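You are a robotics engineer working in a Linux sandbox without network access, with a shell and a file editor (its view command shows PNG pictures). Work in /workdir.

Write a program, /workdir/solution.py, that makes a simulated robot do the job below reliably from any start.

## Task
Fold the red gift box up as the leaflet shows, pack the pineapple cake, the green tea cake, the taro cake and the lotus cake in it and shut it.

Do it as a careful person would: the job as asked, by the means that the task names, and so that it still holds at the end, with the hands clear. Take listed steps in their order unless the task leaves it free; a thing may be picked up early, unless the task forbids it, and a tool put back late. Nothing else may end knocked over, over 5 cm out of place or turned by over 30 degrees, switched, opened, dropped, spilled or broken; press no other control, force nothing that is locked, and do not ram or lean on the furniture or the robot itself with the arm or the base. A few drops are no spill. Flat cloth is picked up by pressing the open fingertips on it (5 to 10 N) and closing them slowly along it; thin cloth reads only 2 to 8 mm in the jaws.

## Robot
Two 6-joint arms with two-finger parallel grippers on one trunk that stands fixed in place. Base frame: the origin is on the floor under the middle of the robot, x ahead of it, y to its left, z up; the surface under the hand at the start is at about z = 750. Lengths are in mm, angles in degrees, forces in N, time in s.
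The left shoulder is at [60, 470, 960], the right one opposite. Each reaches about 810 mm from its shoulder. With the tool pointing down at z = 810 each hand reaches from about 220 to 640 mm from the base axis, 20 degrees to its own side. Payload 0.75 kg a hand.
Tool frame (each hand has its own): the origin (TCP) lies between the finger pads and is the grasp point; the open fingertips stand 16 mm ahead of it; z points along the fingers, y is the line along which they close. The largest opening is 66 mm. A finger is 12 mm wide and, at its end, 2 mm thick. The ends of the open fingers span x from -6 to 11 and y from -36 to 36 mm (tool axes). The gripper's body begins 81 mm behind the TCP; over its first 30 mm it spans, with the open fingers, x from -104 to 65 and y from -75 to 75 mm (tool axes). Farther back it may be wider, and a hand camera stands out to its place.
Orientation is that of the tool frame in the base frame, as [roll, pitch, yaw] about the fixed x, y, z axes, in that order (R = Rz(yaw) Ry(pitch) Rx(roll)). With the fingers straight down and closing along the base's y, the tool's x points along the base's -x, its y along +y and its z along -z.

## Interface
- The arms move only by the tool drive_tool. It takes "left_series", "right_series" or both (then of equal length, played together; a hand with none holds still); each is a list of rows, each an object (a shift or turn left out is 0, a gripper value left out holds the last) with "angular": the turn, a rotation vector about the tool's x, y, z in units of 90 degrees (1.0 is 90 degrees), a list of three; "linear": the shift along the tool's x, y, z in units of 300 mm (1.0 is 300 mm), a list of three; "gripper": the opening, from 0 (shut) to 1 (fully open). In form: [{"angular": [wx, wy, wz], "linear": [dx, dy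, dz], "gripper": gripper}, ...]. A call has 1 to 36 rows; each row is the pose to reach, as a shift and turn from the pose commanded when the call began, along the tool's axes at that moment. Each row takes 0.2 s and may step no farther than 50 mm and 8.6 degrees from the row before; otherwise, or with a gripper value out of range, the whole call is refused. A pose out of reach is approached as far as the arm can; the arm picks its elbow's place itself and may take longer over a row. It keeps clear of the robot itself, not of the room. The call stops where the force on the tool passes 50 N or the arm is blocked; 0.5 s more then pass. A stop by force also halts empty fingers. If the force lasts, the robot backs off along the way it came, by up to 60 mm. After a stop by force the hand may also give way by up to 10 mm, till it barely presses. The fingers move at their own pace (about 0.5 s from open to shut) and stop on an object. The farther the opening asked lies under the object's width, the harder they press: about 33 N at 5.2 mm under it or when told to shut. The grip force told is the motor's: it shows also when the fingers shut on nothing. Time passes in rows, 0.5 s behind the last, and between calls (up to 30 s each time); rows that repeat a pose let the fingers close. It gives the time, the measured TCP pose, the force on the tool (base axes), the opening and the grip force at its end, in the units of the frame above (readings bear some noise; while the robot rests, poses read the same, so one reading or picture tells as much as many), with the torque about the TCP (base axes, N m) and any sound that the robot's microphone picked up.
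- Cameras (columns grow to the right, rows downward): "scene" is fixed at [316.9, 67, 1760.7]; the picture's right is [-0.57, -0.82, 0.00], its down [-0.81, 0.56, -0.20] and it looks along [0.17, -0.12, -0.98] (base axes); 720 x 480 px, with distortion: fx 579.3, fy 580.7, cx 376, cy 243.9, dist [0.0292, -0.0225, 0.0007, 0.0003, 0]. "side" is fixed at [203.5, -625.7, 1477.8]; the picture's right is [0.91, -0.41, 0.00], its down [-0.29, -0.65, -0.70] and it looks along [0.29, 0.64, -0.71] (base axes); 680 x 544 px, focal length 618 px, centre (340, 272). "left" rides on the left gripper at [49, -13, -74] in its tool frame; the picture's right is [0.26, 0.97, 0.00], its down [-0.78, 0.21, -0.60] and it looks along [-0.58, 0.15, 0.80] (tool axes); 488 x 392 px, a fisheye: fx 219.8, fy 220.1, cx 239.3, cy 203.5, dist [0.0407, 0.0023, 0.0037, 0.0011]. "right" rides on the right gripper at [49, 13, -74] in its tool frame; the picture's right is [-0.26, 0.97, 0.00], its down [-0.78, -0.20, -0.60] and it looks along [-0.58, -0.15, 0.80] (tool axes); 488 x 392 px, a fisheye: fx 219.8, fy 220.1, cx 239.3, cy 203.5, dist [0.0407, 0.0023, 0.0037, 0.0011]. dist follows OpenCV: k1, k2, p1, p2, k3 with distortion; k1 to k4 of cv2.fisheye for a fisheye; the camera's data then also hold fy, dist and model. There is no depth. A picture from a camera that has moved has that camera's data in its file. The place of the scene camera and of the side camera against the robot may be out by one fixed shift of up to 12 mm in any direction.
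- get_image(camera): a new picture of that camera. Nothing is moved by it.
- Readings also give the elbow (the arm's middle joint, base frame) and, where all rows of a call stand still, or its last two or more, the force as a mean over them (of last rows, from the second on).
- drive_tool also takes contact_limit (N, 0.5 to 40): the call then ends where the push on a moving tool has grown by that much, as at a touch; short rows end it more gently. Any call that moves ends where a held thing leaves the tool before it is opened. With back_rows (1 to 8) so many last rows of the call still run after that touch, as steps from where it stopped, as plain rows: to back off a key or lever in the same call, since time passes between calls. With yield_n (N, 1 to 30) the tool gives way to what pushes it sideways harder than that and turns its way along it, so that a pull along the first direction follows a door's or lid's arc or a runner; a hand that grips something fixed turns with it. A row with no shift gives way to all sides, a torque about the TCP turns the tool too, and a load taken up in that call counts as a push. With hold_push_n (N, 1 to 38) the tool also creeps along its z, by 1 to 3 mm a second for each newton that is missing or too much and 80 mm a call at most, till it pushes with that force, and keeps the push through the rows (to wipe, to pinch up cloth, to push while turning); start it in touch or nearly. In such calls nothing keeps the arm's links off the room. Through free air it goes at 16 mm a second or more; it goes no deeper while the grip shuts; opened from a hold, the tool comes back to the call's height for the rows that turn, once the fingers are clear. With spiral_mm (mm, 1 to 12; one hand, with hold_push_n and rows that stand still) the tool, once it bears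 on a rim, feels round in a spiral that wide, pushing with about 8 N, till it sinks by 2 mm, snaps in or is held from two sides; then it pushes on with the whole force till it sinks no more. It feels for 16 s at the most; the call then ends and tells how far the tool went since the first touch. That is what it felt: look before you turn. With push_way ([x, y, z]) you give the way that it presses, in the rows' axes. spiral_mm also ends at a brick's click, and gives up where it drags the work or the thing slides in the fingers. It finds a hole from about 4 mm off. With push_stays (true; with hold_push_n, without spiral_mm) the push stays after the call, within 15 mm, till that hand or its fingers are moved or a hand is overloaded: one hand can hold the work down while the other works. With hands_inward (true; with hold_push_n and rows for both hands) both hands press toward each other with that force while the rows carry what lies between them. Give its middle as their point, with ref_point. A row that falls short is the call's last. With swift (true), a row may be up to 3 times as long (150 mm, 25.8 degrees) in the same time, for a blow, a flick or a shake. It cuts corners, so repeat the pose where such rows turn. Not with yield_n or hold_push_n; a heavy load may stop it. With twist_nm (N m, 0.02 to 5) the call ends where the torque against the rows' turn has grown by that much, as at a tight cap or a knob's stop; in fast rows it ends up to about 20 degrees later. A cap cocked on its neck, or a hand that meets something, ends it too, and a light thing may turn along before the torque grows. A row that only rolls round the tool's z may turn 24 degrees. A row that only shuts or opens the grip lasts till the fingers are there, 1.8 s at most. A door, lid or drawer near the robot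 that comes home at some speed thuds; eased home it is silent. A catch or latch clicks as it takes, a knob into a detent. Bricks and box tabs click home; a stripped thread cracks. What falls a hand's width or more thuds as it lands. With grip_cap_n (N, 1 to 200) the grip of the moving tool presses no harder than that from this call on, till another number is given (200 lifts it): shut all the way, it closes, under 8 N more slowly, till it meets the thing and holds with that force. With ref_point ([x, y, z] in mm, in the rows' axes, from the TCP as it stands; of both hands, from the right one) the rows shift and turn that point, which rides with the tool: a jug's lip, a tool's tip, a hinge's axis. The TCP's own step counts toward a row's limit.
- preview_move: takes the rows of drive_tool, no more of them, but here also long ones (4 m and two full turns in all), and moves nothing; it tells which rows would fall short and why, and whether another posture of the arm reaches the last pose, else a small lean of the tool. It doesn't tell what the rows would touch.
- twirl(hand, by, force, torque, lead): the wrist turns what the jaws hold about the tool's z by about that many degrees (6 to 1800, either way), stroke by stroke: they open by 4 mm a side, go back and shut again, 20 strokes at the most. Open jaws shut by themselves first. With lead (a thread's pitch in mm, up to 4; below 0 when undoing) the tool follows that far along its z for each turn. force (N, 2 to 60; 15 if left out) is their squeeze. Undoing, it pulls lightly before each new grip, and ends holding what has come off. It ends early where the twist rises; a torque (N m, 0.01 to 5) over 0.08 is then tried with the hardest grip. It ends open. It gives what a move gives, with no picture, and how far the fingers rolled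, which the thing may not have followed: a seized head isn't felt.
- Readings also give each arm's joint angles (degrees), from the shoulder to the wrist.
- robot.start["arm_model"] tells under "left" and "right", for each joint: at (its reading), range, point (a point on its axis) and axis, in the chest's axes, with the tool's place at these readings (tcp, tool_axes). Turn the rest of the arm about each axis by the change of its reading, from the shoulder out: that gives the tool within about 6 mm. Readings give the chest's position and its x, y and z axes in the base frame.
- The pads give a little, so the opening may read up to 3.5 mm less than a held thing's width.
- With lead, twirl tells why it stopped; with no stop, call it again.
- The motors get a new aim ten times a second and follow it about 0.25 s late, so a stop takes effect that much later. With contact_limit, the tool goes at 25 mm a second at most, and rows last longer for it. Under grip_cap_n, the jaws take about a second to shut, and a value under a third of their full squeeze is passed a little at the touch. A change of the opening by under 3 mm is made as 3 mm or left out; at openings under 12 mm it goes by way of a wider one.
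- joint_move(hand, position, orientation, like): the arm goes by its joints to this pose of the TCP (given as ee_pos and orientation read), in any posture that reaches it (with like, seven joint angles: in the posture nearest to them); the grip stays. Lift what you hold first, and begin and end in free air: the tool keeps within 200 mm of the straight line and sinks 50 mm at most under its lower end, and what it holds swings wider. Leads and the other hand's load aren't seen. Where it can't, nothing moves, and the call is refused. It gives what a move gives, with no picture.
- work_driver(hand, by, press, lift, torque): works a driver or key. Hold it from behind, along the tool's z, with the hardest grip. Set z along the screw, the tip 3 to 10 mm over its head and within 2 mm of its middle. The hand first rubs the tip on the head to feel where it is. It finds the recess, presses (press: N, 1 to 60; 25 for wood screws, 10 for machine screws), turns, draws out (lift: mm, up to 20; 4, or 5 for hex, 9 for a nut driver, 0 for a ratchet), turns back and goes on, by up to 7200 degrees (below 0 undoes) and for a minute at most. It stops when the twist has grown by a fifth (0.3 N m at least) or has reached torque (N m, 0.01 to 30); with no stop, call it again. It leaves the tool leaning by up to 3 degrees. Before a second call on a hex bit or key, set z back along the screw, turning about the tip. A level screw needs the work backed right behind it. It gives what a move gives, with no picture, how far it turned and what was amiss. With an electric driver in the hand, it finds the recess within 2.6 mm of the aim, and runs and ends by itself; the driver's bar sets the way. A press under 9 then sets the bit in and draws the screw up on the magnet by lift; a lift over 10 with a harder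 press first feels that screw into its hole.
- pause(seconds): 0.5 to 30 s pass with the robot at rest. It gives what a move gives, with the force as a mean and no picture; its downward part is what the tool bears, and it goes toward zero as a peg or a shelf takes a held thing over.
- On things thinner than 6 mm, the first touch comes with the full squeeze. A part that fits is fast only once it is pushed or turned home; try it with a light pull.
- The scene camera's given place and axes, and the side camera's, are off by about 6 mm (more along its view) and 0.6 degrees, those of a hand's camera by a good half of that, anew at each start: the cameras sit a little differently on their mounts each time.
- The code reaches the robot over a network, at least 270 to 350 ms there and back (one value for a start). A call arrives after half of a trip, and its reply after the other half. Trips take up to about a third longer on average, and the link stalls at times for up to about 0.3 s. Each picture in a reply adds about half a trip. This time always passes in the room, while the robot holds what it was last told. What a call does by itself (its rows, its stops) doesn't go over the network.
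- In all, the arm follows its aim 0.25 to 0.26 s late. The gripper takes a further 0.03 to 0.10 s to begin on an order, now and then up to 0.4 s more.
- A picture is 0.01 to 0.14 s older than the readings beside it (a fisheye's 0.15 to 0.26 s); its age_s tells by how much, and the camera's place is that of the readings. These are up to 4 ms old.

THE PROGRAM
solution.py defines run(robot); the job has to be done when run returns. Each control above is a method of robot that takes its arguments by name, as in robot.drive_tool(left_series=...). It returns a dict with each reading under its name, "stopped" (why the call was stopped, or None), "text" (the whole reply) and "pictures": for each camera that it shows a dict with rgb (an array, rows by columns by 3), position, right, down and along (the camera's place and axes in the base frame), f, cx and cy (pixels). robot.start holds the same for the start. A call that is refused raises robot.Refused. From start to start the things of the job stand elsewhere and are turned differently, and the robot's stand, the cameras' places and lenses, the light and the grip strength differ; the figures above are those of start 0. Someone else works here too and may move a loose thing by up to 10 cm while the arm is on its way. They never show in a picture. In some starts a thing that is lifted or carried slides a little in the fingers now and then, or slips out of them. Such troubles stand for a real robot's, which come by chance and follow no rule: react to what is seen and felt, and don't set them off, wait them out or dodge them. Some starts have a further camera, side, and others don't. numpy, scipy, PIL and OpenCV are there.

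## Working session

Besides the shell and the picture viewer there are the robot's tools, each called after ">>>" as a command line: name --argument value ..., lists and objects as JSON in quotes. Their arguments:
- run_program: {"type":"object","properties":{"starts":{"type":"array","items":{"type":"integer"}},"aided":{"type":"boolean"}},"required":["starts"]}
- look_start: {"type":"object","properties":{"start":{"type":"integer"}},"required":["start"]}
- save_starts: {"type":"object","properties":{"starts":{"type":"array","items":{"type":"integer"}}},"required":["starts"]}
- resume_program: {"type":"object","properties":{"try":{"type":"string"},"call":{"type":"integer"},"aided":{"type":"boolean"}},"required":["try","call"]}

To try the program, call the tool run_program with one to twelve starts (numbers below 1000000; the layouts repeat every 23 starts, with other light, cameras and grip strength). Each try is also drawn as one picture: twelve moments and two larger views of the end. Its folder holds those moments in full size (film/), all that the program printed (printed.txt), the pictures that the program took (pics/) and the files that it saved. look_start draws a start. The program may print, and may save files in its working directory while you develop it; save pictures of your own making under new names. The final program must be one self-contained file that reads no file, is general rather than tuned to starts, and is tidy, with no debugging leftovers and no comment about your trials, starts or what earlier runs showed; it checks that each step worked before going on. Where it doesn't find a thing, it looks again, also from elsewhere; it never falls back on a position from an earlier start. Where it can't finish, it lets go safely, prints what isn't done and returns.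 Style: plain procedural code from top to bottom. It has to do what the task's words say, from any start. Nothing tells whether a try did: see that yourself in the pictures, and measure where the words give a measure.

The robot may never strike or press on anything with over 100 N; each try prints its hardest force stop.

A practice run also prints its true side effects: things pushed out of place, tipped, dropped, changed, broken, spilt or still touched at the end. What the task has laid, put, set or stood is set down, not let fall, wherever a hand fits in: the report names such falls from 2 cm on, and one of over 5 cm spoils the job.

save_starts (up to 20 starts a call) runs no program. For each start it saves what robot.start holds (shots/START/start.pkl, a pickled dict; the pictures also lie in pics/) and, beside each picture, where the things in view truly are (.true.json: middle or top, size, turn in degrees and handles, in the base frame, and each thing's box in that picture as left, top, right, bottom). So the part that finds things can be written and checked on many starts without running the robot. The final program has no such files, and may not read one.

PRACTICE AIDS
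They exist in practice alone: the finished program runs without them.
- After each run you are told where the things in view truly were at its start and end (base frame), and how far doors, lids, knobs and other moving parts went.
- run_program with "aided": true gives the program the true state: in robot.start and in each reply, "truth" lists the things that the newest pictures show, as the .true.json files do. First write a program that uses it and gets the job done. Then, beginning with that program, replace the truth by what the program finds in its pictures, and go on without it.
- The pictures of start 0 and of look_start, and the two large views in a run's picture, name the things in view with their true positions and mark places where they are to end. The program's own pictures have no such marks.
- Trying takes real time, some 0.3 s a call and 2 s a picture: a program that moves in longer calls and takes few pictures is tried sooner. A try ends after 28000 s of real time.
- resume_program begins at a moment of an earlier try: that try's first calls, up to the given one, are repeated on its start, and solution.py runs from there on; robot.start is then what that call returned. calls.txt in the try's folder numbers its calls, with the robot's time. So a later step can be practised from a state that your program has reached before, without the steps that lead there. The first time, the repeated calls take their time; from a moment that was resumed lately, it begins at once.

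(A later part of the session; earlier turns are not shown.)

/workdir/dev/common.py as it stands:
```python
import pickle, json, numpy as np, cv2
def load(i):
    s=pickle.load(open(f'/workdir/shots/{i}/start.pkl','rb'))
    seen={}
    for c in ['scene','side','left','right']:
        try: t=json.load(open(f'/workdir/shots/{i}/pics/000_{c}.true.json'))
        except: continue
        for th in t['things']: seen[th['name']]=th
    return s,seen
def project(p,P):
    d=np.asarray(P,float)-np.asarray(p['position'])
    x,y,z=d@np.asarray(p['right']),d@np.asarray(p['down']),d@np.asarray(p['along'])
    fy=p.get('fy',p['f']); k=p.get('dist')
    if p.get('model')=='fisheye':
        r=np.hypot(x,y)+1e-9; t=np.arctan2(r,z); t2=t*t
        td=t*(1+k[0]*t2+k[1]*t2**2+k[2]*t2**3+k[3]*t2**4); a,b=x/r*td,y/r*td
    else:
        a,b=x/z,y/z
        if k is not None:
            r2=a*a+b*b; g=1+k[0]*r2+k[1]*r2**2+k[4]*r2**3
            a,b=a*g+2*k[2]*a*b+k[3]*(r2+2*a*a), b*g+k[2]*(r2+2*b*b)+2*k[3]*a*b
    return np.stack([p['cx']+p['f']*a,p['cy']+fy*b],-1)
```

>>> run_program --starts '[21]' --aided true

```text
start 21: the program ran to its end; ended at 28 s after 27 calls; force stops 0; side effects: none; picture: runs/003_start21/film.png
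truly, at the start (base frame, mm): red gift box middle [356.0, 37.0, 748.0], turned -89.0 degrees; pineapple cake middle [311.0, 292.0, 757.0], turned -75.0 degrees; red gift box inside top [360.0, 37.0, 749.0], turned -89.0 degrees; green tea cake middle [508.0, 267.0, 757.0], turned 103.0 degrees; taro cake middle [426.0, -216.0, 757.0], turned -149.0 degrees; lotus cake middle [440.0, -312.0, 757.0], turned -125.0 degrees; red gift box right inner wall middle [360.0, -137.0, 748.0], turned to 0.0 degrees (shut 90.0, open 0.0); red gift box right wall top middle [359.0, -108.0, 748.0], turned to 0.0 degrees (shut 90.0, open 0.0); red gift box right outer wall middle [359.0, -78.0, 748.0], turned to -0.0 degrees (shut 90.0, open 0.0); red gift box right front ear middle [280.0, -73.0, 748.0], turned to -0.0 degrees (shut 90.0, open 0.0); red gift box right back ear middle [438.0, -70.0, 748.0], turned to 0.0 degrees (shut 90.0, open 0.0); red gift box front wall middle [276.0, 35.0, 748.0], turned to 0.0 degrees (shut 90.0, open 0.0); red gift box left front ear middle [275.0, 144.0, 748.0], turned to -0.0 degrees (shut 90.0, open 0.0); red gift box left outer wall middle [354.0, 152.0, 748.0], turned to -0.0 degrees (shut 90.0, open 0.0); red gift box left wall top middle [353.0, 182.0, 748.0], turned to 0.0 degrees (shut 90.0, open 0.0); red gift box left inner wall middle [353.0, 211.0, 748.0], turned to 0.0 degrees (shut 90.0, open 0.0)
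truly, at the end (base frame, mm): red gift box middle [357.0, 37.0, 748.0], turned -89.0 degrees; pineapple cake middle [311.0, 292.0, 757.0], turned -75.0 degrees; red gift box inside top [361.0, 37.0, 749.0], turned -89.0 degrees; green tea cake middle [508.0, 267.0, 757.0], turned 103.0 degrees; taro cake middle [426.0, -216.0, 757.0], turned -149.0 degrees; lotus cake middle [440.0, -312.0, 757.0], turned -125.0 degrees; red gift box front wall middle [276.0, 35.0, 748.0], turned to 0.0 degrees (shut 90.0, open 0.0); red gift box right front ear middle [280.0, -73.0, 748.0], turned to 0.0 degrees (shut 90.0, open 0.0); red gift box right outer wall middle [359.0, -78.0, 748.0], turned to 0.0 degrees (shut 90.0, open 0.0); red gift box right wall top middle [360.0, -108.0, 748.0], turned to -0.0 degrees (shut 90.0, open 0.0); red gift box back wall middle [437.0, 38.0, 748.0], turned to -0.0 degrees (shut 90.0, open 0.0); red gift box right back ear middle [438.0, -70.0, 748.0], turned to 0.0 degrees (shut 90.0, open 0.0); red gift box right inner wall middle [360.0, -137.0, 748.0], turned to -0.0 degrees (shut 90.0, open 0.0); red gift box left front ear middle [275.0, 143.0, 748.0], turned to 0.0 degrees (shut 90.0, open 0.0); red gift box left outer wall middle [354.0, 152.0, 748.0], turned to 0.0 degrees (shut 90.0, open 0.0); red gift box left wall top middle [354.0, 181.0, 748.0], turned to -0.0 degrees (shut 90.0, open 0.0)
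truly, parts that move: red gift box right inner wall turns from 90 (shut) to 0 (open) degrees: 0 at the start, 0 to 0 on the way, -0 at the end; red gift box right wall top turns from 90 (shut) to 0 (open) degrees: 0 at the start, 0 to 0 on the way, -0 at the end; red gift box right outer wall turns from 90 (shut) to 0 (open) degrees: -0 at the start, -0 to -0 on the way, 0 at the end; red gift box right front ear turns from 90 (shut) to 0 (open) degrees: -0 at the start, -0 to -0 on the way, 0 at the end; red gift box right back ear turns from 90 (shut) to 0 (open) degrees: 0 at the start, 0 to 0 on the way, 0 at the end; red gift box front wall turns from 90 (shut) to 0 (open) degrees: 0 at the start, 0 to 0 on the way, 0 at the end; red gift box left front ear turns from 90 (shut) to 0 (open) degrees: -0 at the start, -0 to -0 on the way, 0 at the end; red gift box left outer wall turns from 90 (shut) to 0 (open) degrees: -0 at the start, -0 to -0 on the way, 0 at the end
f", 'chest position', 'chest axes', 'stopped in row 8 (left hand)', 'truth', 'pictures'] []
=====
clock: 24.7
left_ee_pos: [326.9, 3.5, 767.8]
left_orientation: [-179.4, -0.9, 89.7]
left_contact_force: [3.5, -5.7, 4.2]
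left_mean force: [2.62, -4.62, 2.76]
left_torque: [0.19, 0.07, 0.0]
left_grip_width: 0.0
left_finger_force: 26.1
left_joint angles: [60.2, 51.6, 0.0, 64.5, 0.1, 65.0, -30.1]
left_elbow: [194.9, 234.1, 1100.0]
right_ee_pos: [328.5, -149.2, 941.5]
right_orientation: [-178.3, -58.3, 88.7]
right_contact_force: [0.1, 0.4, 1.1]
right_mean force: [0.11, 0.07, 0.88]
right_torque: [-0.1, -0.03, -0.01]
right_grip_width: 0.0
right_finger_force: 25.5
right_joint angles: [29.1, 6.1, 0.0, 127.1, 82.1, 49.1, 58.9]
right_elbow: [140.1, -425.8, 1252.0]
chest position: [-0.2, -0.1, 959.9]
chest axes: [[1.0, 0.0, 0.0001], [0.0, 1.0, 0.0], [-0.0001, 0.0, 1.0]]
['stopped', 'text', 'clock', 'left_ee_pos', 'left_orientation', 'left_contact_force', 'left_mean force', 'left_torque', 'left_grip_width', 'left_finger_force', 'left_joint angles', 'left_elbow', 'right_ee_pos', 'right_orientation', 'right_contact_force', 'right_mean force', 'right_torque', 'right_grip_width', 'right_finger_force', 'right_joint angles', 'right_elbow', 'chest position', 'chest axes', 'truth', 'pictures'] []
=====
clock: 27.8
left_ee_pos: [324.8, 7.9, 783.5]
left_orientation: [-178.6, -2.4, 89.9]
left_contact_force: [0.1, -0.8, -3.6]
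left_torque: [-0.09, -0.09, 0.0]
left_grip_width: 0.0
left_finger_force: 25.3
left_joint angles: [60.2, 50.2, 0.0, 64.0, 0.0, 68.6, -30.0]
left_elbow: [193.8, 237.1, 1105.9]
right_ee_pos: [328.5, -149.2, 941.5]
right_orientation: [-178.3, -58.3, 88.7]
right_contact_force: [-0.4, 0.2, 0.6]
right_torque: [-0.08, -0.04, 0.01]
right_grip_width: 0.0
right_finger_force: 25.9
right_joint angles: [29.1, 6.1, 0.0, 127.2, 82.1, 49.1, 58.9]
right_elbow: [140.1, -425.8, 1252.0]
left joints allow a turn about the tool's z of: [140.0, -200.0]
chest position: [-0.1, -0.1, 959.9]
chest axes: [[1.0, 0.0, 0.0], [0.0, 1.0, 0.0], [0.0, 0.0, 1.0]]
['stopped', 'text', 'clock', 'left_ee_pos', 'left_orientation', 'left_contact_force', 'left_torque', 'left_grip_width', 'left_finger_force', 'left_joint angles', 'left_elbow', 'right_ee_pos', 'right_orientation', 'right_contact_force', 'right_torque', 'right_grip_width', 'right_finger_force', 'right_joint angles', 'right_elbow', "left joints allow a turn about the tool's z of", 'chest position', 'chest axes', 'truth', 'pictures'] []
=====
```

```bash
cd /workdir; ls runs/003_start21 runs/003_start21/*/ | head -70 | tr '\n' ' '; cat runs/003_start21/calls.txt | cut -c1-150 | head -12; grep -v -E "elbow|chest|torque|^\[|finger_force|grip_width" runs/003_start21/printed.txt | head -120
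```

```text
runs/003_start21: calls.txt film film.png log.pkl pics printed.txt solution.py  runs/003_start21/film/: 00_0s.png 01_6s.png 02_6s.png 03_8s.png 04_12s.png 05_12s.png 06_16s.png 07_16s.png 08_23s.png 09_26s.png 10_26s.png 11_28s.png  runs/003_start21/pics/: 000_left.json 000_left.png 000_right.json 000_right.png 000_scene.json 000_scene.png 000_side.json 000_side.png 007_left.json 007_left.png 008_right.json 008_right.png 009_side.json 009_side.png 010_scene.json 010_scene.png 012_left.json 012_left.png 013_right.json 013_right.png 014_side.json 014_side.png 015_scene.json 015_scene.png 017_left.json 017_left.png 018_right.json 018_right.png 019_side.json 019_side.png 020_scene.json 020_scene.png 025_left.json 025_left.png 026_right.json 026_right.png 027_side.json 027_side.png 028_scene.json 028_scene.png 1 0.9 s drive_tool
2 1.2 s preview_move
3 1.5 s preview_move
4 4.2 s joint_move
5 6.0 s joint_move
6 6.3 s get_image
7 6.8 s get_image
8 7.3 s get_image
9 7.7 s get_image
10 10.1 s joint_move
11 10.4 s get_image
12 10.8 s get_image
/workdir/runs/003_start21
clock: 0.9
left_ee_pos: [308.5, 172.0, 1050.2]
left_orientation: [179.3, -0.7, 179.9]
left_contact_force: [2.5, -3.1, 1.8]
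left_joint angles: [50.1, 6.2, 0.0, 84.2, 0.1, 90.7, 50.0]
right_ee_pos: [326.8, -131.8, 1028.6]
right_orientation: [-179.2, -0.6, -179.8]
right_contact_force: [-2.1, -1.2, -1.1]
right_joint angles: [51.7, 14.8, 0.0, 76.4, 0.0, 89.8, 51.5]
left joints allow a turn about the tool's z of: [220.0, -120.0]
right joints allow a turn about the tool's z of: [120.0, -220.0]
=====
0.5140187740325928
left hand would fall short: row 1 (row 1: the arm is stretched; short by 404.0 mm and 0.0 degrees; no clear posture reaches the last pose from here)
=====
every row is in reach
=====
clock: 4.2
left_ee_pos: [308.4, 172.0, 1049.0]
left_orientation: [179.2, -0.7, 179.9]
left_contact_force: [2.8, -1.9, 2.2]
left_joint angles: [50.1, 6.2, 0.0, 84.3, 0.1, 90.5, 50.0]
right_ee_pos: [328.2, -149.8, 940.7]
right_orientation: [-178.5, -57.9, 89.3]
right_contact_force: [6.2, 2.1, -2.2]
right_joint angles: [29.1, 6.1, 0.0, 127.0, 81.4, 49.2, 59.1]
=====
clock: 6.0
left_ee_pos: [326.5, 5.1, 871.9]
left_orientation: [178.9, -0.8, 179.7]
left_contact_force: [-3.2, 6.0, 0.5]
left_joint angles: [60.1, 43.1, 0.0, 59.8, 0.1, 78.5, 59.8]
right_ee_pos: [328.2, -150.0, 940.7]
right_orientation: [-178.5, -57.9, 89.2]
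right_contact_force: [6.1, 1.9, -1.7]
right_joint angles: [29.1, 6.1, 0.0, 127.0, 81.4, 49.1, 59.2]
=====
taken
=====
clock: 10.1
left_ee_pos: [328.1, 3.1, 872.0]
left_orientation: [-179.4, -1.0, 90.3]
left_contact_force: [-3.8, 7.3, -0.6]
left_joint angles: [60.1, 43.4, 0.0, 59.1, 0.0, 78.7, -29.5]
right_ee_pos: [328.2, -150.0, 940.7]
right_orientation: [-178.5, -57.9, 89.2]
right_contact_force: [5.3, 2.9, -1.7]
right_joint angles: [29.1, 6.1, 0.0, 127.0, 81.4, 49.1, 59.2]
=====
clock: 14.1
left_ee_pos: [327.9, 3.8, 871.4]
left_orientation: [-179.3, -1.2, 90.3]
left_contact_force: [0.2, -1.6, -0.2]
left_mean force: [0.51, -1.01, 0.12]
left_joint angles: [60.1, 43.5, 0.0, 59.2, 0.0, 78.7, -29.6]
right_ee_pos: [328.5, -149.2, 941.4]
right_orientation: [-178.1, -58.3, 88.5]
right_contact_force: [3.8, 1.5, -1.7]
right_mean force: [4.13, 2.14, -2.13]
right_joint angles: [29.1, 6.1, 0.0, 127.1, 82.0, 49.1, 59.0]
left joints allow a turn about the tool's z of: [140.0, -200.0]
right joints allow a turn about the tool's z of: [110.0, -230.0]
=====
clock: 23.4
left_ee_pos: [326.7, 3.6, 767.9]
left_orientation: [-179.3, -1.0, 89.7]
left_contact_force: [-2.2, 4.6, -1.0]
left_joint angles: [60.2, 51.7, 0.0, 64.4, 0.1, 65.2, -30.1]
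right_ee_pos: [328.5, -149.2, 941.5]
right_orientation: [-178.3, -58.3, 88.7]
right_contact_force: [-0.2, -0.1, -0.1]
right_joint angles: [29.1, 6.1, 0.0, 127.1, 82.1, 49.1, 58.9]
left joints allow a turn about the tool's z of: [140.0, -200.0]
stopped in row 8 (left hand): the force on the tool changed by as much as was asked; the commanded pose now lies on the row's line, as far along as the tool got
=====
clock: 24.7
left_ee_pos: [326.9, 3.5, 767.8]
left_orientation: [-179.4, -0.9, 89.7]
left_contact_force: [3.5, -5.7, 4.2]
left_mean force: [2.62, -4.62, 2.76]
left_joint angles: [60.2, 51.6, 0.0, 64.5, 0.1, 65.0, -30.1]
right_ee_pos: [328.5, -149.2, 941.5]
right_orientation: [-178.3, -58.3, 88.7]
right_contact_force: [0.1, 0.4, 1.1]
right_mean force: [0.11, 0.07, 0.88]
right_joint angles: [29.1, 6.1, 0.0, 127.1, 82.1, 49.1, 58.9]
=====
clock: 27.8
left_ee_pos: [324.8, 7.9, 783.5]
left_orientation: [-178.6, -2.4, 89.9]
left_contact_force: [0.1, -0.8, -3.6]
left_joint angles: [60.2, 50.2, 0.0, 64.0, 0.0, 68.6, -30.0]
right_ee_pos: [328.5, -149.2, 941.5]
right_orientation: [-178.3, -58.3, 88.7]
right_contact_force: [-0.4, 0.2, 0.6]
right_joint angles: [29.1, 6.1, 0.0, 127.2, 82.1, 49.1, 58.9]
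left joints allow a turn about the tool's z of: [140.0, -200.0]
=====
```

```bash
cd /workdir; cat > dev/mont.py <<'E'
import sys
from PIL import Image
# usage: mont.py out cols scale file[:l,t,r,b] ...
out,cols,w=sys.argv[1],int(sys.argv[2]),int(sys.argv[3]); ims=[]
for f in sys.argv[4:]:
    if ':' in f:
        f,c=f.split(':'); im=Image.open(f).crop(tuple(map(int,c.split(','))))
    else: im=Image.open(f)
    im=im.convert('RGB').point(lambda v:int(255*(v/255)**0.7))
    ims.append(im.resize((w,int(im.height*w/im.width)),Image.LANCZOS))
h=max(i.height for i in ims)
W=Image.new('RGB',(w*cols,h*((len(ims)+cols-1)//cols)))
for k,im in enumerate(ims): W.paste(im,(w*(k%cols),h*(k//cols)))
W.save(out)
E
cd runs/003_start21/pics; python3 /workdir/dev/mont.py /workdir/v/m.png 3 640 008_right.png 013_right.png 018_right.png 012_left.png 017_left.png 025_left.png 009_side.png:100,100,440,372 014_side.png:100,100,440,372 019_side.png:100,100,440,372
```

```text
(no output)
```

View /workdir/v/m.png

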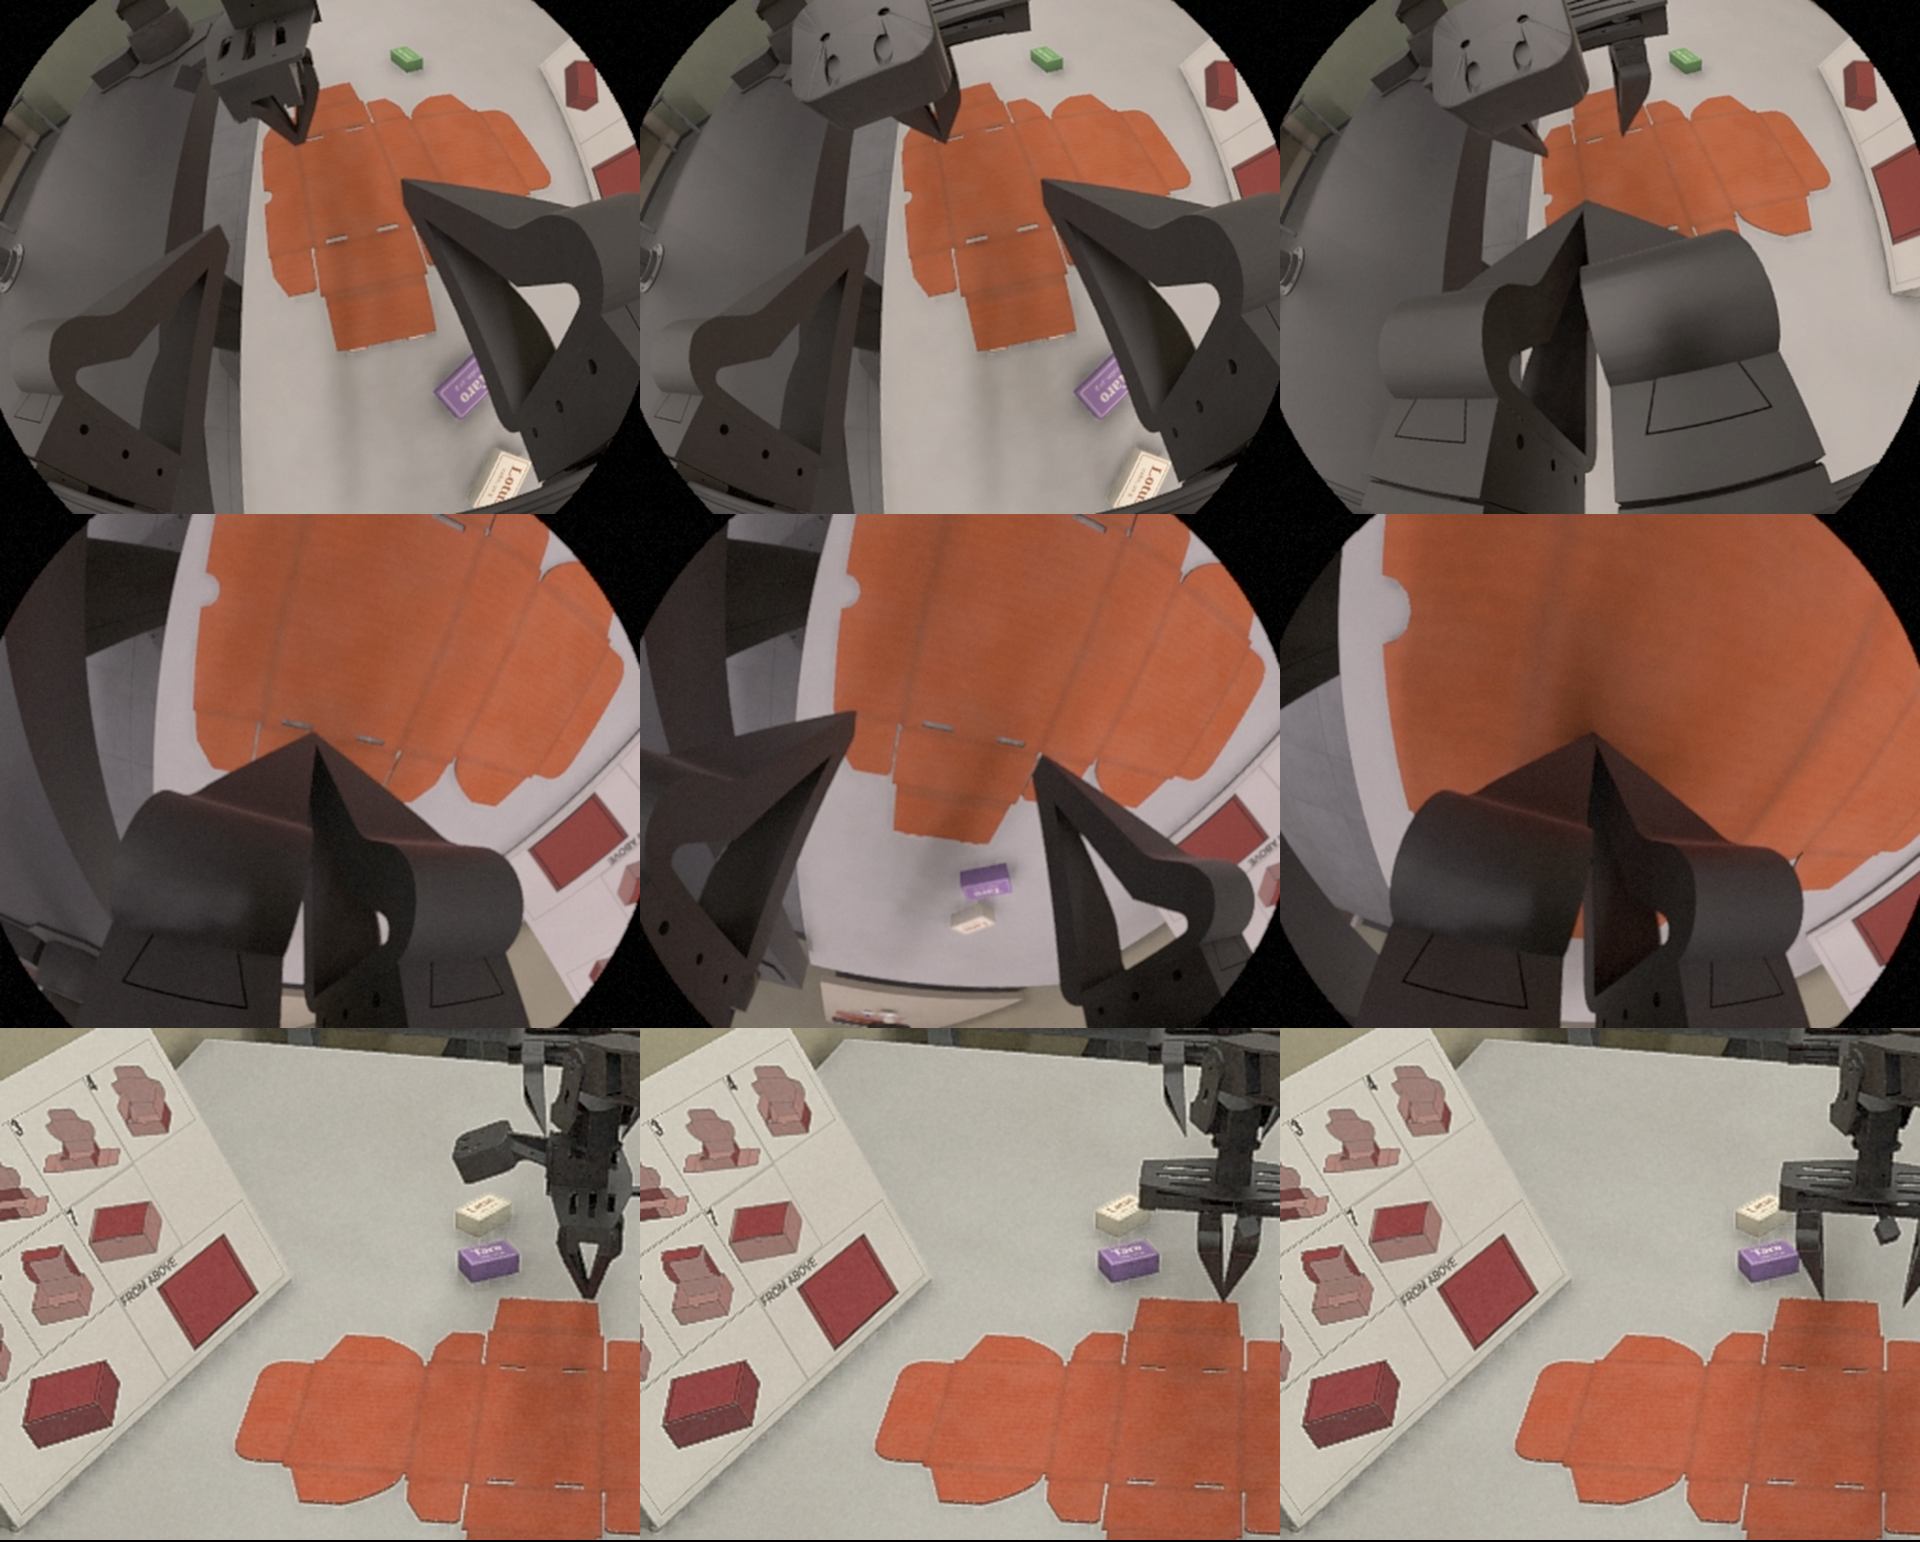

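```bash
cd /workdir; cat > /tmp/d.py <<'E'
import sys; sys.path.insert(0,'/workdir/dev')
from common import *
S=2.0
U,V=np.meshgrid(np.arange(-220,220.01,1/S),np.arange(275,-125.01,-1/S))
def red(im):
    f=im.astype(np.float32)+1
    return (f[...,0]-f[...,1])/(f[...,0]+f[...,1])
ims=[]
for i in range(26):
    s,T=load(i)
    b=T['red gift box']; c=np.array(b['centre']); a=np.radians(b['yaw'])
    R=np.array([[np.cos(a),-np.sin(a),0],[np.sin(a),np.cos(a),0],[0,0,1]])
    for cam in ('scene','side'):
        p=s['pictures'][cam]
        uv=project(p,np.stack([U,V,0*U],-1)@R.T+c).astype(np.float32)
        im=cv2.remap(p['rgb'],uv[...,0],uv[...,1],cv2.INTER_CUBIC)
        r=red(im); g=im[...,1].astype(np.float32)
        m=r>0.25
        lo=np.median(g[m]); hi=np.percentile(g[~m],85)
        val=np.clip((hi-g)/(hi-lo),-0.2,1.2)
        ok=cv2.erode(((r>0.2)|(im[...,0]>0.6*hi)).astype(np.uint8),np.ones((13,13)))
        ims.append((val.astype(np.float32),ok,m.sum(),im))
ims.sort(key=lambda t:-t[1].sum())
ref=ims[0][0]
for it in range(3):
    num=0;den=0;Hs=[]
    for val,ok,n,im in ims[:36]:
        H=np.eye(3,dtype=np.float32)
        try:
            for g in (41,11,3):
                _,H=cv2.findTransformECC(ref,val,H,cv2.MOTION_HOMOGRAPHY,(3,15,1e-5),ok,g)
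        except Exception as e: continue
        Hs.append((H,val,ok))
    Hm=np.linalg.inv(np.median([h[0] for h in Hs],0))
    for H,val,ok in Hs:
        H=H@Hm
        w=cv2.warpPerspective(ok.astype(np.float32),H,U.shape[::-1],flags=cv2.WARP_INVERSE_MAP|1)
        num=num+w*cv2.warpPerspective(val,H,U.shape[::-1],flags=cv2.WARP_INVERSE_MAP|1); den=den+w
    ref=(num/(den+1e-6)).astype(np.float32)
    ref=(ref+ref[:,::-1])/2
    if it==1: break
np.save('dev/ref.npy',ref)
im=(255*np.clip(1.15-ref,0,1.2)/1.2).astype(np.uint8)[:,420:]
im=cv2.cvtColor(cv2.resize(im,None,fx=2,fy=2,interpolation=cv2.INTER_CUBIC),cv2.COLOR_GRAY2BGR)
cv2.imwrite('v/m.png',im)
big=cv2.resize(ref,None,fx=4,fy=4,interpolation=cv2.INTER_CUBIC)
cs,_=cv2.findContours((big>0.6).astype(np.uint8),cv2.RETR_LIST,cv2.CHAIN_APPROX_NONE)
for c in cs:
    if len(c)<100: continue
    p=cv2.approxPolyDP(c,4,True)[:,0]
    p=np.c_[((p[:,0]+.5)/4-.5)/S-220,275-((p[:,1]+.5)/4-.5)/S]
    print([tuple(np.round(q,1).tolist()) for q in p if q[0]>=0])
E
time python3 /tmp/d.py
```

```text
[(81.6, -14.9), (83.3, -15.2), (84.2, -17.2), (83.9, -32.9), (82.7, -35.6), (81.3, -35.1), (80.6, -31.9), (80.4, -16.1)]
[]
[(81.9, 42.1), (84.1, 40.6), (84.2, 23.1), (82.8, 21.3), (81.3, 21.6), (80.4, 22.9), (80.4, 40.2)]
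[]
[(2.4, -94.4), (6.2, -96.1), (9.6, -99.6), (11.2, -103.8), (15.1, -104.9), (84.4, -104.7), (89.3, -102.4), (110.6, -100.9), (132.1, -88.9), (135.8, -85.7), (136.1, -60.2), (134.9, -57.2), (132.6, -54.6), (133.2, -53.7), (141.9, -52.7), (143.3, -51.8), (144.6, -49.2), (146.3, -48.6), (195.7, -45.9), (199.9, -44.9), (200.8, -43.3), (201.1, -37.2), (202.8, -34.4), (201.6, -31.3), (201.6, -21.4), (202.6, -16.7), (200.8, -13.8), (200.9, 19.7), (202.8, 23.1), (201.7, 29.3), (202.7, 40.4), (201.1, 44.6), (200.4, 50.8), (198.8, 51.9), (146.2, 54.8), (144.6, 55.4), (141.8, 58.9), (132.6, 59.6), (132.1, 60.2), (135.7, 64.6), (136.3, 67.1), (136.1, 86.9), (135.3, 92.7), (128.4, 97.3), (111.2, 106.8), (89.7, 108.7), (84.2, 111.8), (80.8, 112.8), (81.9, 113.9), (91.1, 117.7), (99.9, 125.2), (110.9, 139.1), (120.8, 156.2), (121.9, 159.4), (121.4, 193.7), (118.9, 195.3), (82.8, 207.9), (78.9, 210.3), (77.8, 215.3), (73.7, 217.9), (72.7, 219.9), (72.7, 239.1), (70.8, 250.4), (66.3, 256.9), (58.7, 261.8), (49.3, 263.4)]/tmp/d.py:23: RuntimeWarning: overflow encountered in scalar negative
  ims.sort(key=lambda t:-t[1].sum())

real	0m54.632s
user	1m0.843s
sys	0m4.281s
```

View /workdir/v/m.png

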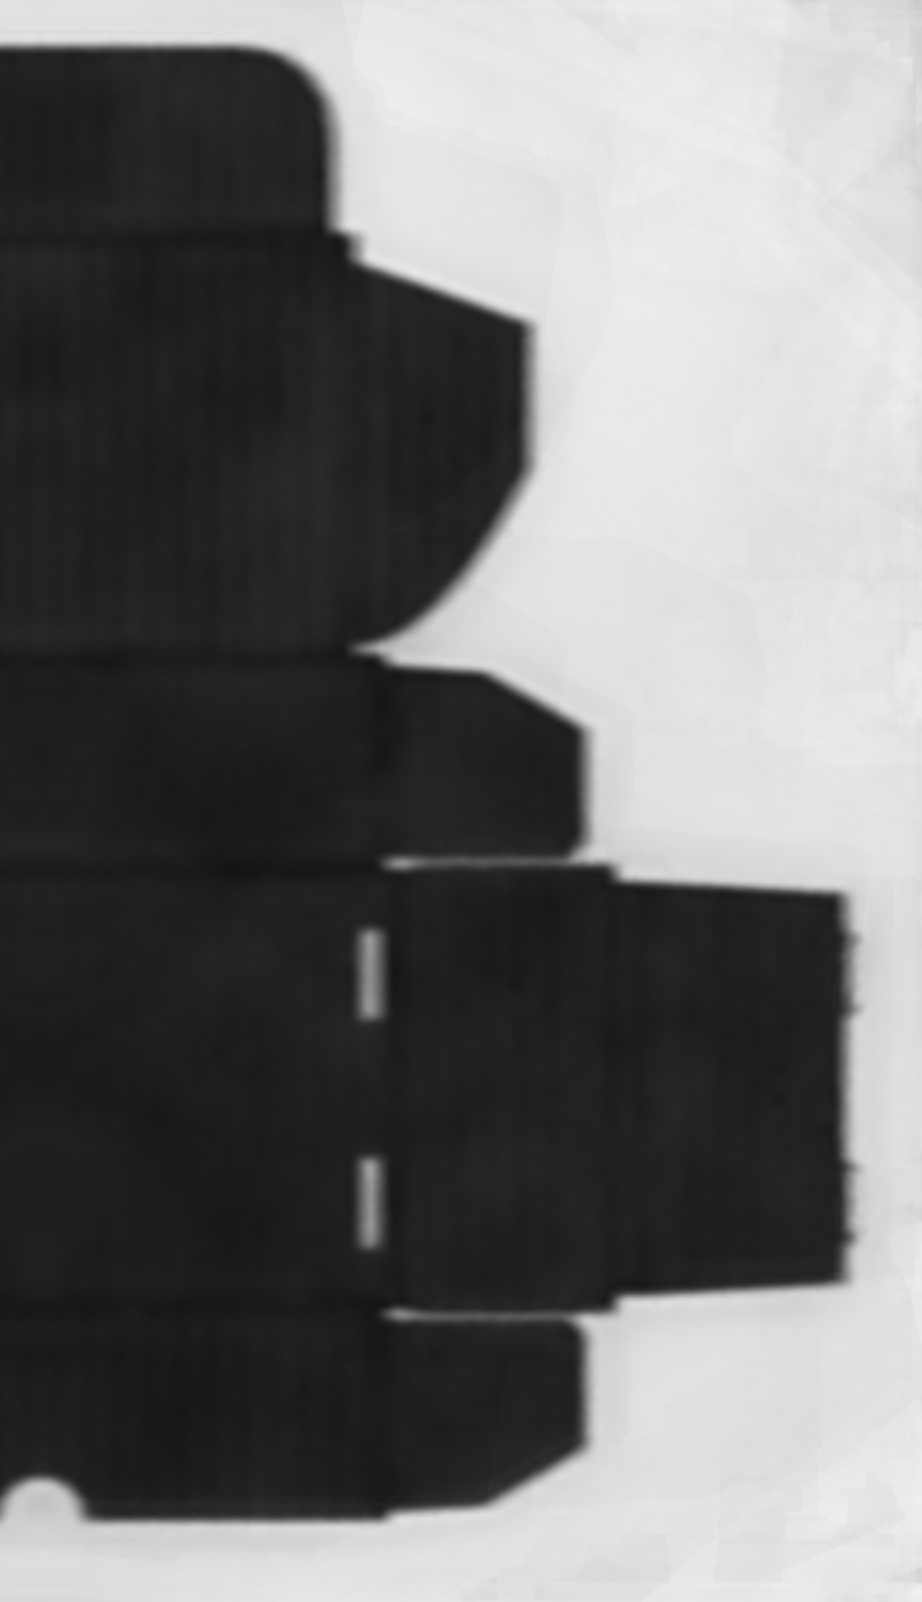

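```bash
cd /workdir; cat > dev/k.py <<'E'
import numpy as np
import cv2
from scipy.spatial.transform import Rotation as Rot

HANDS = ("left", "right")
SIDE = {"left": 1.0, "right": -1.0}
UPPER, FORE, WRIST = np.hypot(60.0, 300.0), 300.0, 199.7
BEND = np.arctan2(60.0, 300.0)


def unit(v):
    v = np.asarray(v, float)
    return v / np.linalg.norm(v)


def turn(axis, angle):
    """Homogeneous turn by angle (radians) about axis 0, 1 or 2."""
    i, j = (axis + 1) % 3, (axis + 2) % 3
    T = np.eye(4)
    T[i, i] = T[j, j] = np.cos(angle)
    T[j, i] = np.sin(angle)
    T[i, j] = -T[j, i]
    return T


def shift(x, y, z):
    T = np.eye(4)
    T[:3, 3] = x, y, z
    return T


def pose(R, p):
    T = np.eye(4)
    T[:3, :3], T[:3, 3] = R, p
    return T


def twist(v):
    return pose(cv2.Rodrigues(np.array(v[3:6], float))[0], v[:3])


def untwist(T):
    return np.r_[T[:3, 3], Rot.from_matrix(T[:3, :3]).as_rotvec()]


def inv(T):
    return pose(T[:3, :3].T, -T[:3, :3].T @ T[:3, 3])


def apply(T, P):
    return np.asarray(P, float) @ T[:3, :3].T + T[:3, 3]


def links(hand, q):
    """Frames after each of the six joints, then the tool frame."""
    s = SIDE[hand]
    out = [shift(60, 470 * s, 959.9) @ turn(2, -s * q[0])]
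    out.append(out[-1] @ turn(1, q[1]))
    out.append(out[-1] @ shift(60, 0, 300) @ turn(1, q[2]))
    out.append(out[-1] @ turn(2, -s * q[3]))
    out.append(out[-1] @ shift(0, 0, FORE) @ turn(1, q[4]))
    out.append(out[-1] @ turn(2, -s * q[5]))
    out.append(out[-1] @ shift(0, 0, WRIST))
    return out


def solve_joints(hand, T):
    """Joint angles for a tool pose, elbow up and wrist bent down; None if out of reach."""
    s = SIDE[hand]
    w = apply(T, [0, 0, -WRIST]) - [60, 470 * s, 959.9]
    d = np.linalg.norm(w)
    if d > UPPER + FORE - 0.5:
        return None
    q0 = -s * np.arctan2(w[1], w[0])
    q1 = np.arctan2(np.hypot(w[0], w[1]), w[2]) - np.arccos((UPPER ** 2 + d * d - FORE ** 2) / (2 * UPPER * d)) - BEND
    q2 = np.arccos((d * d - UPPER ** 2 - FORE ** 2) / (2 * UPPER * FORE)) + BEND
    M = (turn(2, -s * q0) @ turn(1, q1 + q2))[:3, :3].T @ T[:3, :3]
    return np.array([q0, q1, q2, -s * np.arctan2(M[1, 2], M[0, 2]), np.arccos(np.clip(M[2, 2], -1, 1)),
                     -s * np.arctan2(M[2, 1], -M[2, 0])])


def read_pose(reply, hand):
    return pose(Rot.from_euler("xyz", reply[hand + "_orientation"], degrees=True).as_matrix(), reply[hand + "_ee_pos"])


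def read_joints(reply, hand):
    return np.radians(np.delete(reply[hand + "_joint angles"], 2))


def camera_pose(pic):
    R = Rot.from_matrix(np.c_[pic["right"], pic["down"], pic["along"]]).as_matrix()
    return pose(R, pic["position"])


def project(pic, P):
    """Pixels of points given in the camera's own axes."""
    x, y, z = P[..., 0], P[..., 1], P[..., 2]
    k = pic.get("dist")
    if pic.get("model") == "fisheye":
        r = np.hypot(x, y) + 1e-9
        t = np.arctan2(r, z)
        g = t * np.polyval([k[3], k[2], k[1], k[0], 1], t * t) / r
        a, b = x * g, y * g
    else:
        z = np.maximum(z, 1.0)
        a, b = x / z, y / z
        if k is not None:
            r2 = np.minimum(a * a + b * b, 1.5)
            g = np.polyval([k[4], k[1], k[0], 1], r2)
            a, b = (a * g + 2 * k[2] * a * b + k[3] * (r2 + 2 * a * a),
                    b * g + k[2] * (r2 + 2 * b * b) + 2 * k[3] * a * b)
    return np.stack([pic["cx"] + pic["f"] * a, pic["cy"] + pic.get("fy", pic["f"]) * b], -1)
E
cat > dev/e1.py <<'E'
import pickle
def run(robot):
    rng=np.random.default_rng(1)
    b=[t for t in robot.start['truth'] if t['name']=='red gift box'][0]
    c=np.array(b['centre'])
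    log=[]
    cmd={}
    home=np.radians([15,0,90,0,80,0])
    for h in HANDS:
        cmd[h]=links(h,home)[-1]
        r=robot.joint_move(hand=h,position=list(cmd[h][:3,3]),orientation=list(Rot.from_matrix(cmd[h][:3,:3]).as_euler('xyz',degrees=True)))
    sc=robot.get_image(camera='scene')['pictures']['scene']
    def go(h,q):
        q0=solve_joints(h,cmd[h]); n=int(np.ceil(np.degrees(np.abs(q-q0)@[2,2,1.5,1,1,1])/8))
        Ts=[links(h,q0+(q-q0)*(i+1)/n)[-1] for i in range(n)]; Ts+=[Ts[-1]]*3
        while Ts:
            part,Ts=Ts[:36],Ts[36:]
            rows=[untwist(inv(cmd[h])@T) for T in part]
            r=robot.drive_tool(**{h+'_series':[{'linear':list(v[:3]/300),'angular':list(v[3:]/(np.pi/2))} for v in rows]})
            if r['stopped']: print(r['stopped'])
            cmd[h]=part[-1]
        return r
    for h in HANDS:
        for k in range(22):
            while True:
                q=np.radians(rng.uniform([35,-10,30,-70,20,-120],[75,60,130,70,110,120]))
                T=links(h,q)[-1]; p=T[:3,3]
                if not(830<p[2]<950) or T[2,2]>-0.55 or p[0]<290: continue
                al=T[:3,:3]@[-0.7,0,0.7]; cp=apply(T,[49,0,-74])
                if unit(c+[30,0,0]-cp)@al>0.93: break
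            r=go(h,q)
            p=robot.get_image(camera=h)['pictures'][h]
            r2=robot.pause(seconds=0.5)
            log.append((h,q,r,r2,p))
        go(h,home)
    pickle.dump((b,sc,log),open('log.pkl','wb'))
E
cat dev/k.py dev/e1.py > solution.py; python3 -c "
import sys; sys.path.insert(0,'dev')
from common import load
from k import *
s,T=load(0)
for h in HANDS:
    print(untwist(inv(read_pose(s,h))@links(h,read_joints(s,h))[-1]).round(3), np.degrees(solve_joints(h,read_pose(s,h))).round(1)); print((inv(read_pose(s,h))@camera_pose(s['pictures'][h])).round(3))
s,T=load(3)
for h in HANDS: print((inv(read_pose(s,h))@camera_pose(s['pictures'][h])).round(3), s['pictures'][h]['cx'])
"
```

```text
[-0.204 -0.185 -0.087 -0.001 -0.    -0.   ] [52.6 19.1 72.3  0.1 89.5 52.3]
[[ 2.5600e-01 -7.7400e-01 -5.7900e-01  4.7933e+01]
 [ 9.6700e-01  2.0600e-01  1.5300e-01 -1.3441e+01]
 [ 1.0000e-03 -5.9800e-01  8.0100e-01 -7.4190e+01]
 [ 0.0000e+00  0.0000e+00  0.0000e+00  1.0000e+00]]
[-0.411  0.501 -0.027  0.001 -0.    -0.001] [50.5  8.  76.2 -0.1 96.6 50.3]
[[ -0.256  -0.775  -0.578  48.904]
 [  0.967  -0.205  -0.153  12.958]
 [  0.     -0.598   0.801 -74.64 ]
 [  0.      0.      0.      1.   ]]
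[[  0.255  -0.777  -0.576  47.951]
 [  0.967   0.205   0.151 -13.338]
 [  0.     -0.596   0.803 -73.921]
 [  0.      0.      0.      1.   ]] 239.3
[[ -0.258  -0.776  -0.576  48.482]
 [  0.966  -0.207  -0.154  12.608]
 [  0.     -0.596   0.803 -74.763]
 [  0.      0.      0.      1.   ]] 239.3
```

>>> run_program --starts '[21,10]' --aided true

```text
start 21: the program ran to its end; ended at 427 s after 153 calls; force stops 0; side effects: none; picture: runs/004_start21/film.png
truly, at the start (base frame, mm): red gift box middle [356.0, 37.0, 748.0], turned -89.0 degrees; pineapple cake middle [311.0, 292.0, 757.0], turned -75.0 degrees; red gift box inside top [360.0, 37.0, 749.0], turned -89.0 degrees; green tea cake middle [508.0, 267.0, 757.0], turned 103.0 degrees; taro cake middle [426.0, -216.0, 757.0], turned -149.0 degrees; lotus cake middle [440.0, -312.0, 757.0], turned -125.0 degrees; red gift box right inner wall middle [360.0, -137.0, 748.0], turned to 0.0 degrees (shut 90.0, open 0.0); red gift box right wall top middle [359.0, -108.0, 748.0], turned to 0.0 degrees (shut 90.0, open 0.0); red gift box right outer wall middle [359.0, -78.0, 748.0], turned to -0.0 degrees (shut 90.0, open 0.0); red gift box right front ear middle [280.0, -73.0, 748.0], turned to -0.0 degrees (shut 90.0, open 0.0); red gift box right back ear middle [438.0, -70.0, 748.0], turned to 0.0 degrees (shut 90.0, open 0.0); red gift box front wall middle [276.0, 35.0, 748.0], turned to 0.0 degrees (shut 90.0, open 0.0); red gift box left front ear middle [275.0, 144.0, 748.0], turned to -0.0 degrees (shut 90.0, open 0.0); red gift box left outer wall middle [354.0, 152.0, 748.0], turned to -0.0 degrees (shut 90.0, open 0.0); red gift box left wall top middle [353.0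, 182.0, 748.0], turned to 0.0 degrees (shut 90.0, open 0.0); red gift box left inner wall middle [353.0, 211.0, 748.0], turned to 0.0 degrees (shut 90.0, open 0.0)
truly, at the end (base frame, mm): red gift box middle [356.0, 37.0, 748.0], turned -89.0 degrees; pineapple cake middle [311.0, 292.0, 757.0], turned -75.0 degrees; red gift box inside top [360.0, 37.0, 749.0], turned -89.0 degrees; green tea cake middle [508.0, 267.0, 757.0], turned 103.0 degrees; taro cake middle [426.0, -216.0, 757.0], turned -149.0 degrees; lotus cake middle [440.0, -312.0, 757.0], turned -125.0 degrees; red gift box left inner wall middle [353.0, 211.0, 748.0], turned to 0.0 degrees (shut 90.0, open 0.0); red gift box left wall top middle [353.0, 182.0, 748.0], turned to 0.0 degrees (shut 90.0, open 0.0); red gift box left back ear middle [433.0, 147.0, 748.0], turned to 0.0 degrees (shut 90.0, open 0.0); red gift box left outer wall middle [354.0, 152.0, 748.0], turned to -0.0 degrees (shut 90.0, open 0.0); red gift box left lid wing middle [515.0, 137.0, 748.0], turned to 0.0 degrees (shut 90.0, open 0.0); red gift box right inner wall middle [360.0, -137.0, 748.0], turned to 0.0 degrees (shut 90.0, open 0.0); red gift box right wall top middle [359.0, -108.0, 748.0], turned to 0.0 degrees (shut 90.0, open 0.0); red gift box left front ear middle [275.0, 144.0, 748.0], turned to -0.0 degrees (shut 90.0, open 0.0); red gift box right back ear middle [438.0, -70.0, 748.0], turned to 0.0 degrees (shut 90.0, open 0.0); red gift box right outer wall middle [359.0, -78.0, 748.0], turned to -0.0 degrees (shut 90.0, open 0.0)
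truly, parts that move: red gift box right inner wall turns from 90 (shut) to 0 (open) degrees: 0 at the start, 0 to 0 on the way, 0 at the end; red gift box right wall top turns from 90 (shut) to 0 (open) degrees: 0 at the start, 0 to 0 on the way, 0 at the end; red gift box right outer wall turns from 90 (shut) to 0 (open) degrees: -0 at the start, -0 to -0 on the way, -0 at the end; red gift box right front ear turns from 90 (shut) to 0 (open) degrees: -0 at the start, -0 to -0 on the way, -0 at the end; red gift box right back ear turns from 90 (shut) to 0 (open) degrees: 0 at the start, 0 to 0 on the way, 0 at the end; red gift box front wall turns from 90 (shut) to 0 (open) degrees: 0 at the start, 0 to 0 on the way, 0 at the end; red gift box left front ear turns from 90 (shut) to 0 (open) degrees: -0 at the start, -0 to -0 on the way, -0 at the end; red gift box left outer wall turns from 90 (shut) to 0 (open) degrees: -0 at the start, -0 to -0 on the way, -0 at the end

start 10: the program ran to its end; ended at 484 s after 159 calls; force stops 0; side effects: none; picture: runs/004_start10/film.png
truly, at the start (base frame, mm): red gift box middle [355.0, -42.0, 751.0], turned -85.0 degrees; pineapple cake middle [434.0, 206.0, 761.0], turned -139.0 degrees; red gift box inside top [359.0, -42.0, 753.0], turned -85.0 degrees; green tea cake middle [305.0, 324.0, 761.0], turned 130.0 degrees; taro cake middle [466.0, -296.0, 761.0], turned -160.0 degrees; lotus cake middle [537.0, -450.0, 761.0], turned -170.0 degrees; red gift box right inner wall middle [369.0, -216.0, 751.0], turned to 0.0 degrees (shut 90.0, open 0.0); red gift box right wall top middle [367.0, -187.0, 751.0], turned to 0.0 degrees (shut 90.0, open 0.0); red gift box right outer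 wall middle [364.0, -157.0, 751.0], turned to -0.0 degrees (shut 90.0, open 0.0); red gift box left front ear middle [268.0, 59.0, 751.0], turned to -0.0 degrees (shut 90.0, open 0.0); red gift box left outer wall middle [346.0, 72.0, 751.0], turned to -0.0 degrees (shut 90.0, open 0.0); red gift box right back ear middle [443.0, -144.0, 751.0], turned to 0.0 degrees (shut 90.0, open 0.0); red gift box right front ear middle [285.0, -157.0, 751.0], turned to -0.0 degrees (shut 90.0, open 0.0); red gift box left wall top middle [344.0, 102.0, 751.0], turned to 0.0 degrees (shut 90.0, open 0.0); red gift box left inner wall middle [341.0, 131.0, 751.0], turned to 0.0 degrees (shut 90.0, open 0.0); red gift box front wall middle [275.0, -49.0, 751.0], turned to 0.0 degrees (shut 90.0, open 0.0)
truly, at the end (base frame, mm): red gift box middle [355.0, -42.0, 751.0], turned -85.0 degrees; pineapple cake middle [434.0, 206.0, 761.0], turned -139.0 degrees; red gift box inside top [359.0, -42.0, 753.0], turned -85.0 degrees; green tea cake middle [305.0, 324.0, 761.0], turned 130.0 degrees; taro cake middle [466.0, -296.0, 761.0], turned -160.0 degrees; lotus cake middle [537.0, -450.0, 761.0], turned -170.0 degrees; red gift box right inner wall middle [369.0, -216.0, 751.0], turned to 0.0 degrees (shut 90.0, open 0.0); red gift box right wall top middle [367.0, -187.0, 751.0], turned to 0.0 degrees (shut 90.0, open 0.0); red gift box right back ear middle [443.0, -144.0, 751.0], turned to 0.0 degrees (shut 90.0, open 0.0); red gift box right outer wall middle [364.0, -157.0, 751.0], turned to -0.0 degrees (shut 90.0, open 0.0); red gift box right lid wing middle [523.0, -125.0, 751.0], turned to 0.0 degrees (shut 90.0, open 0.0); red gift box left inner wall middle [341.0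, 131.0, 751.0], turned to 0.0 degrees (shut 90.0, open 0.0); red gift box right front ear middle [285.0, -157.0, 751.0], turned to -0.0 degrees (shut 90.0, open 0.0); red gift box left wall top middle [344.0, 102.0, 751.0], turned to 0.0 degrees (shut 90.0, open 0.0); red gift box left back ear middle [426.0, 72.0, 751.0], turned to 0.0 degrees (shut 90.0, open 0.0); red gift box left lid wing middle [508.0, 66.0, 751.0], turned to 0.0 degrees (shut 90.0, open 0.0)
truly, parts that move: red gift box right inner wall turns from 90 (shut) to 0 (open) degrees: 0 at the start, 0 to 0 on the way, 0 at the end; red gift box right wall top turns from 90 (shut) to 0 (open) degrees: 0 at the start, 0 to 0 on the way, 0 at the end; red gift box right outer wall turns from 90 (shut) to 0 (open) degrees: -0 at the start, -0 to -0 on the way, -0 at the end; red gift box left front ear turns from 90 (shut) to 0 (open) degrees: -0 at the start, -0 to -0 on the way, -0 at the end; red gift box left outer wall turns from 90 (shut) to 0 (open) degrees: -0 at the start, -0 to -0 on the way, -0 at the end; red gift box right back ear turns from 90 (shut) to 0 (open) degrees: 0 at the start, 0 to 0 on the way, 0 at the end; red gift box right front ear turns from 90 (shut) to 0 (open) degrees: -0 at the start, -0 to -0 on the way, -0 at the end; red gift box left wall top turns from 90 (shut) to 0 (open) degrees: 0 at the start, 0 to 0 on the way, 0 at the end
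```

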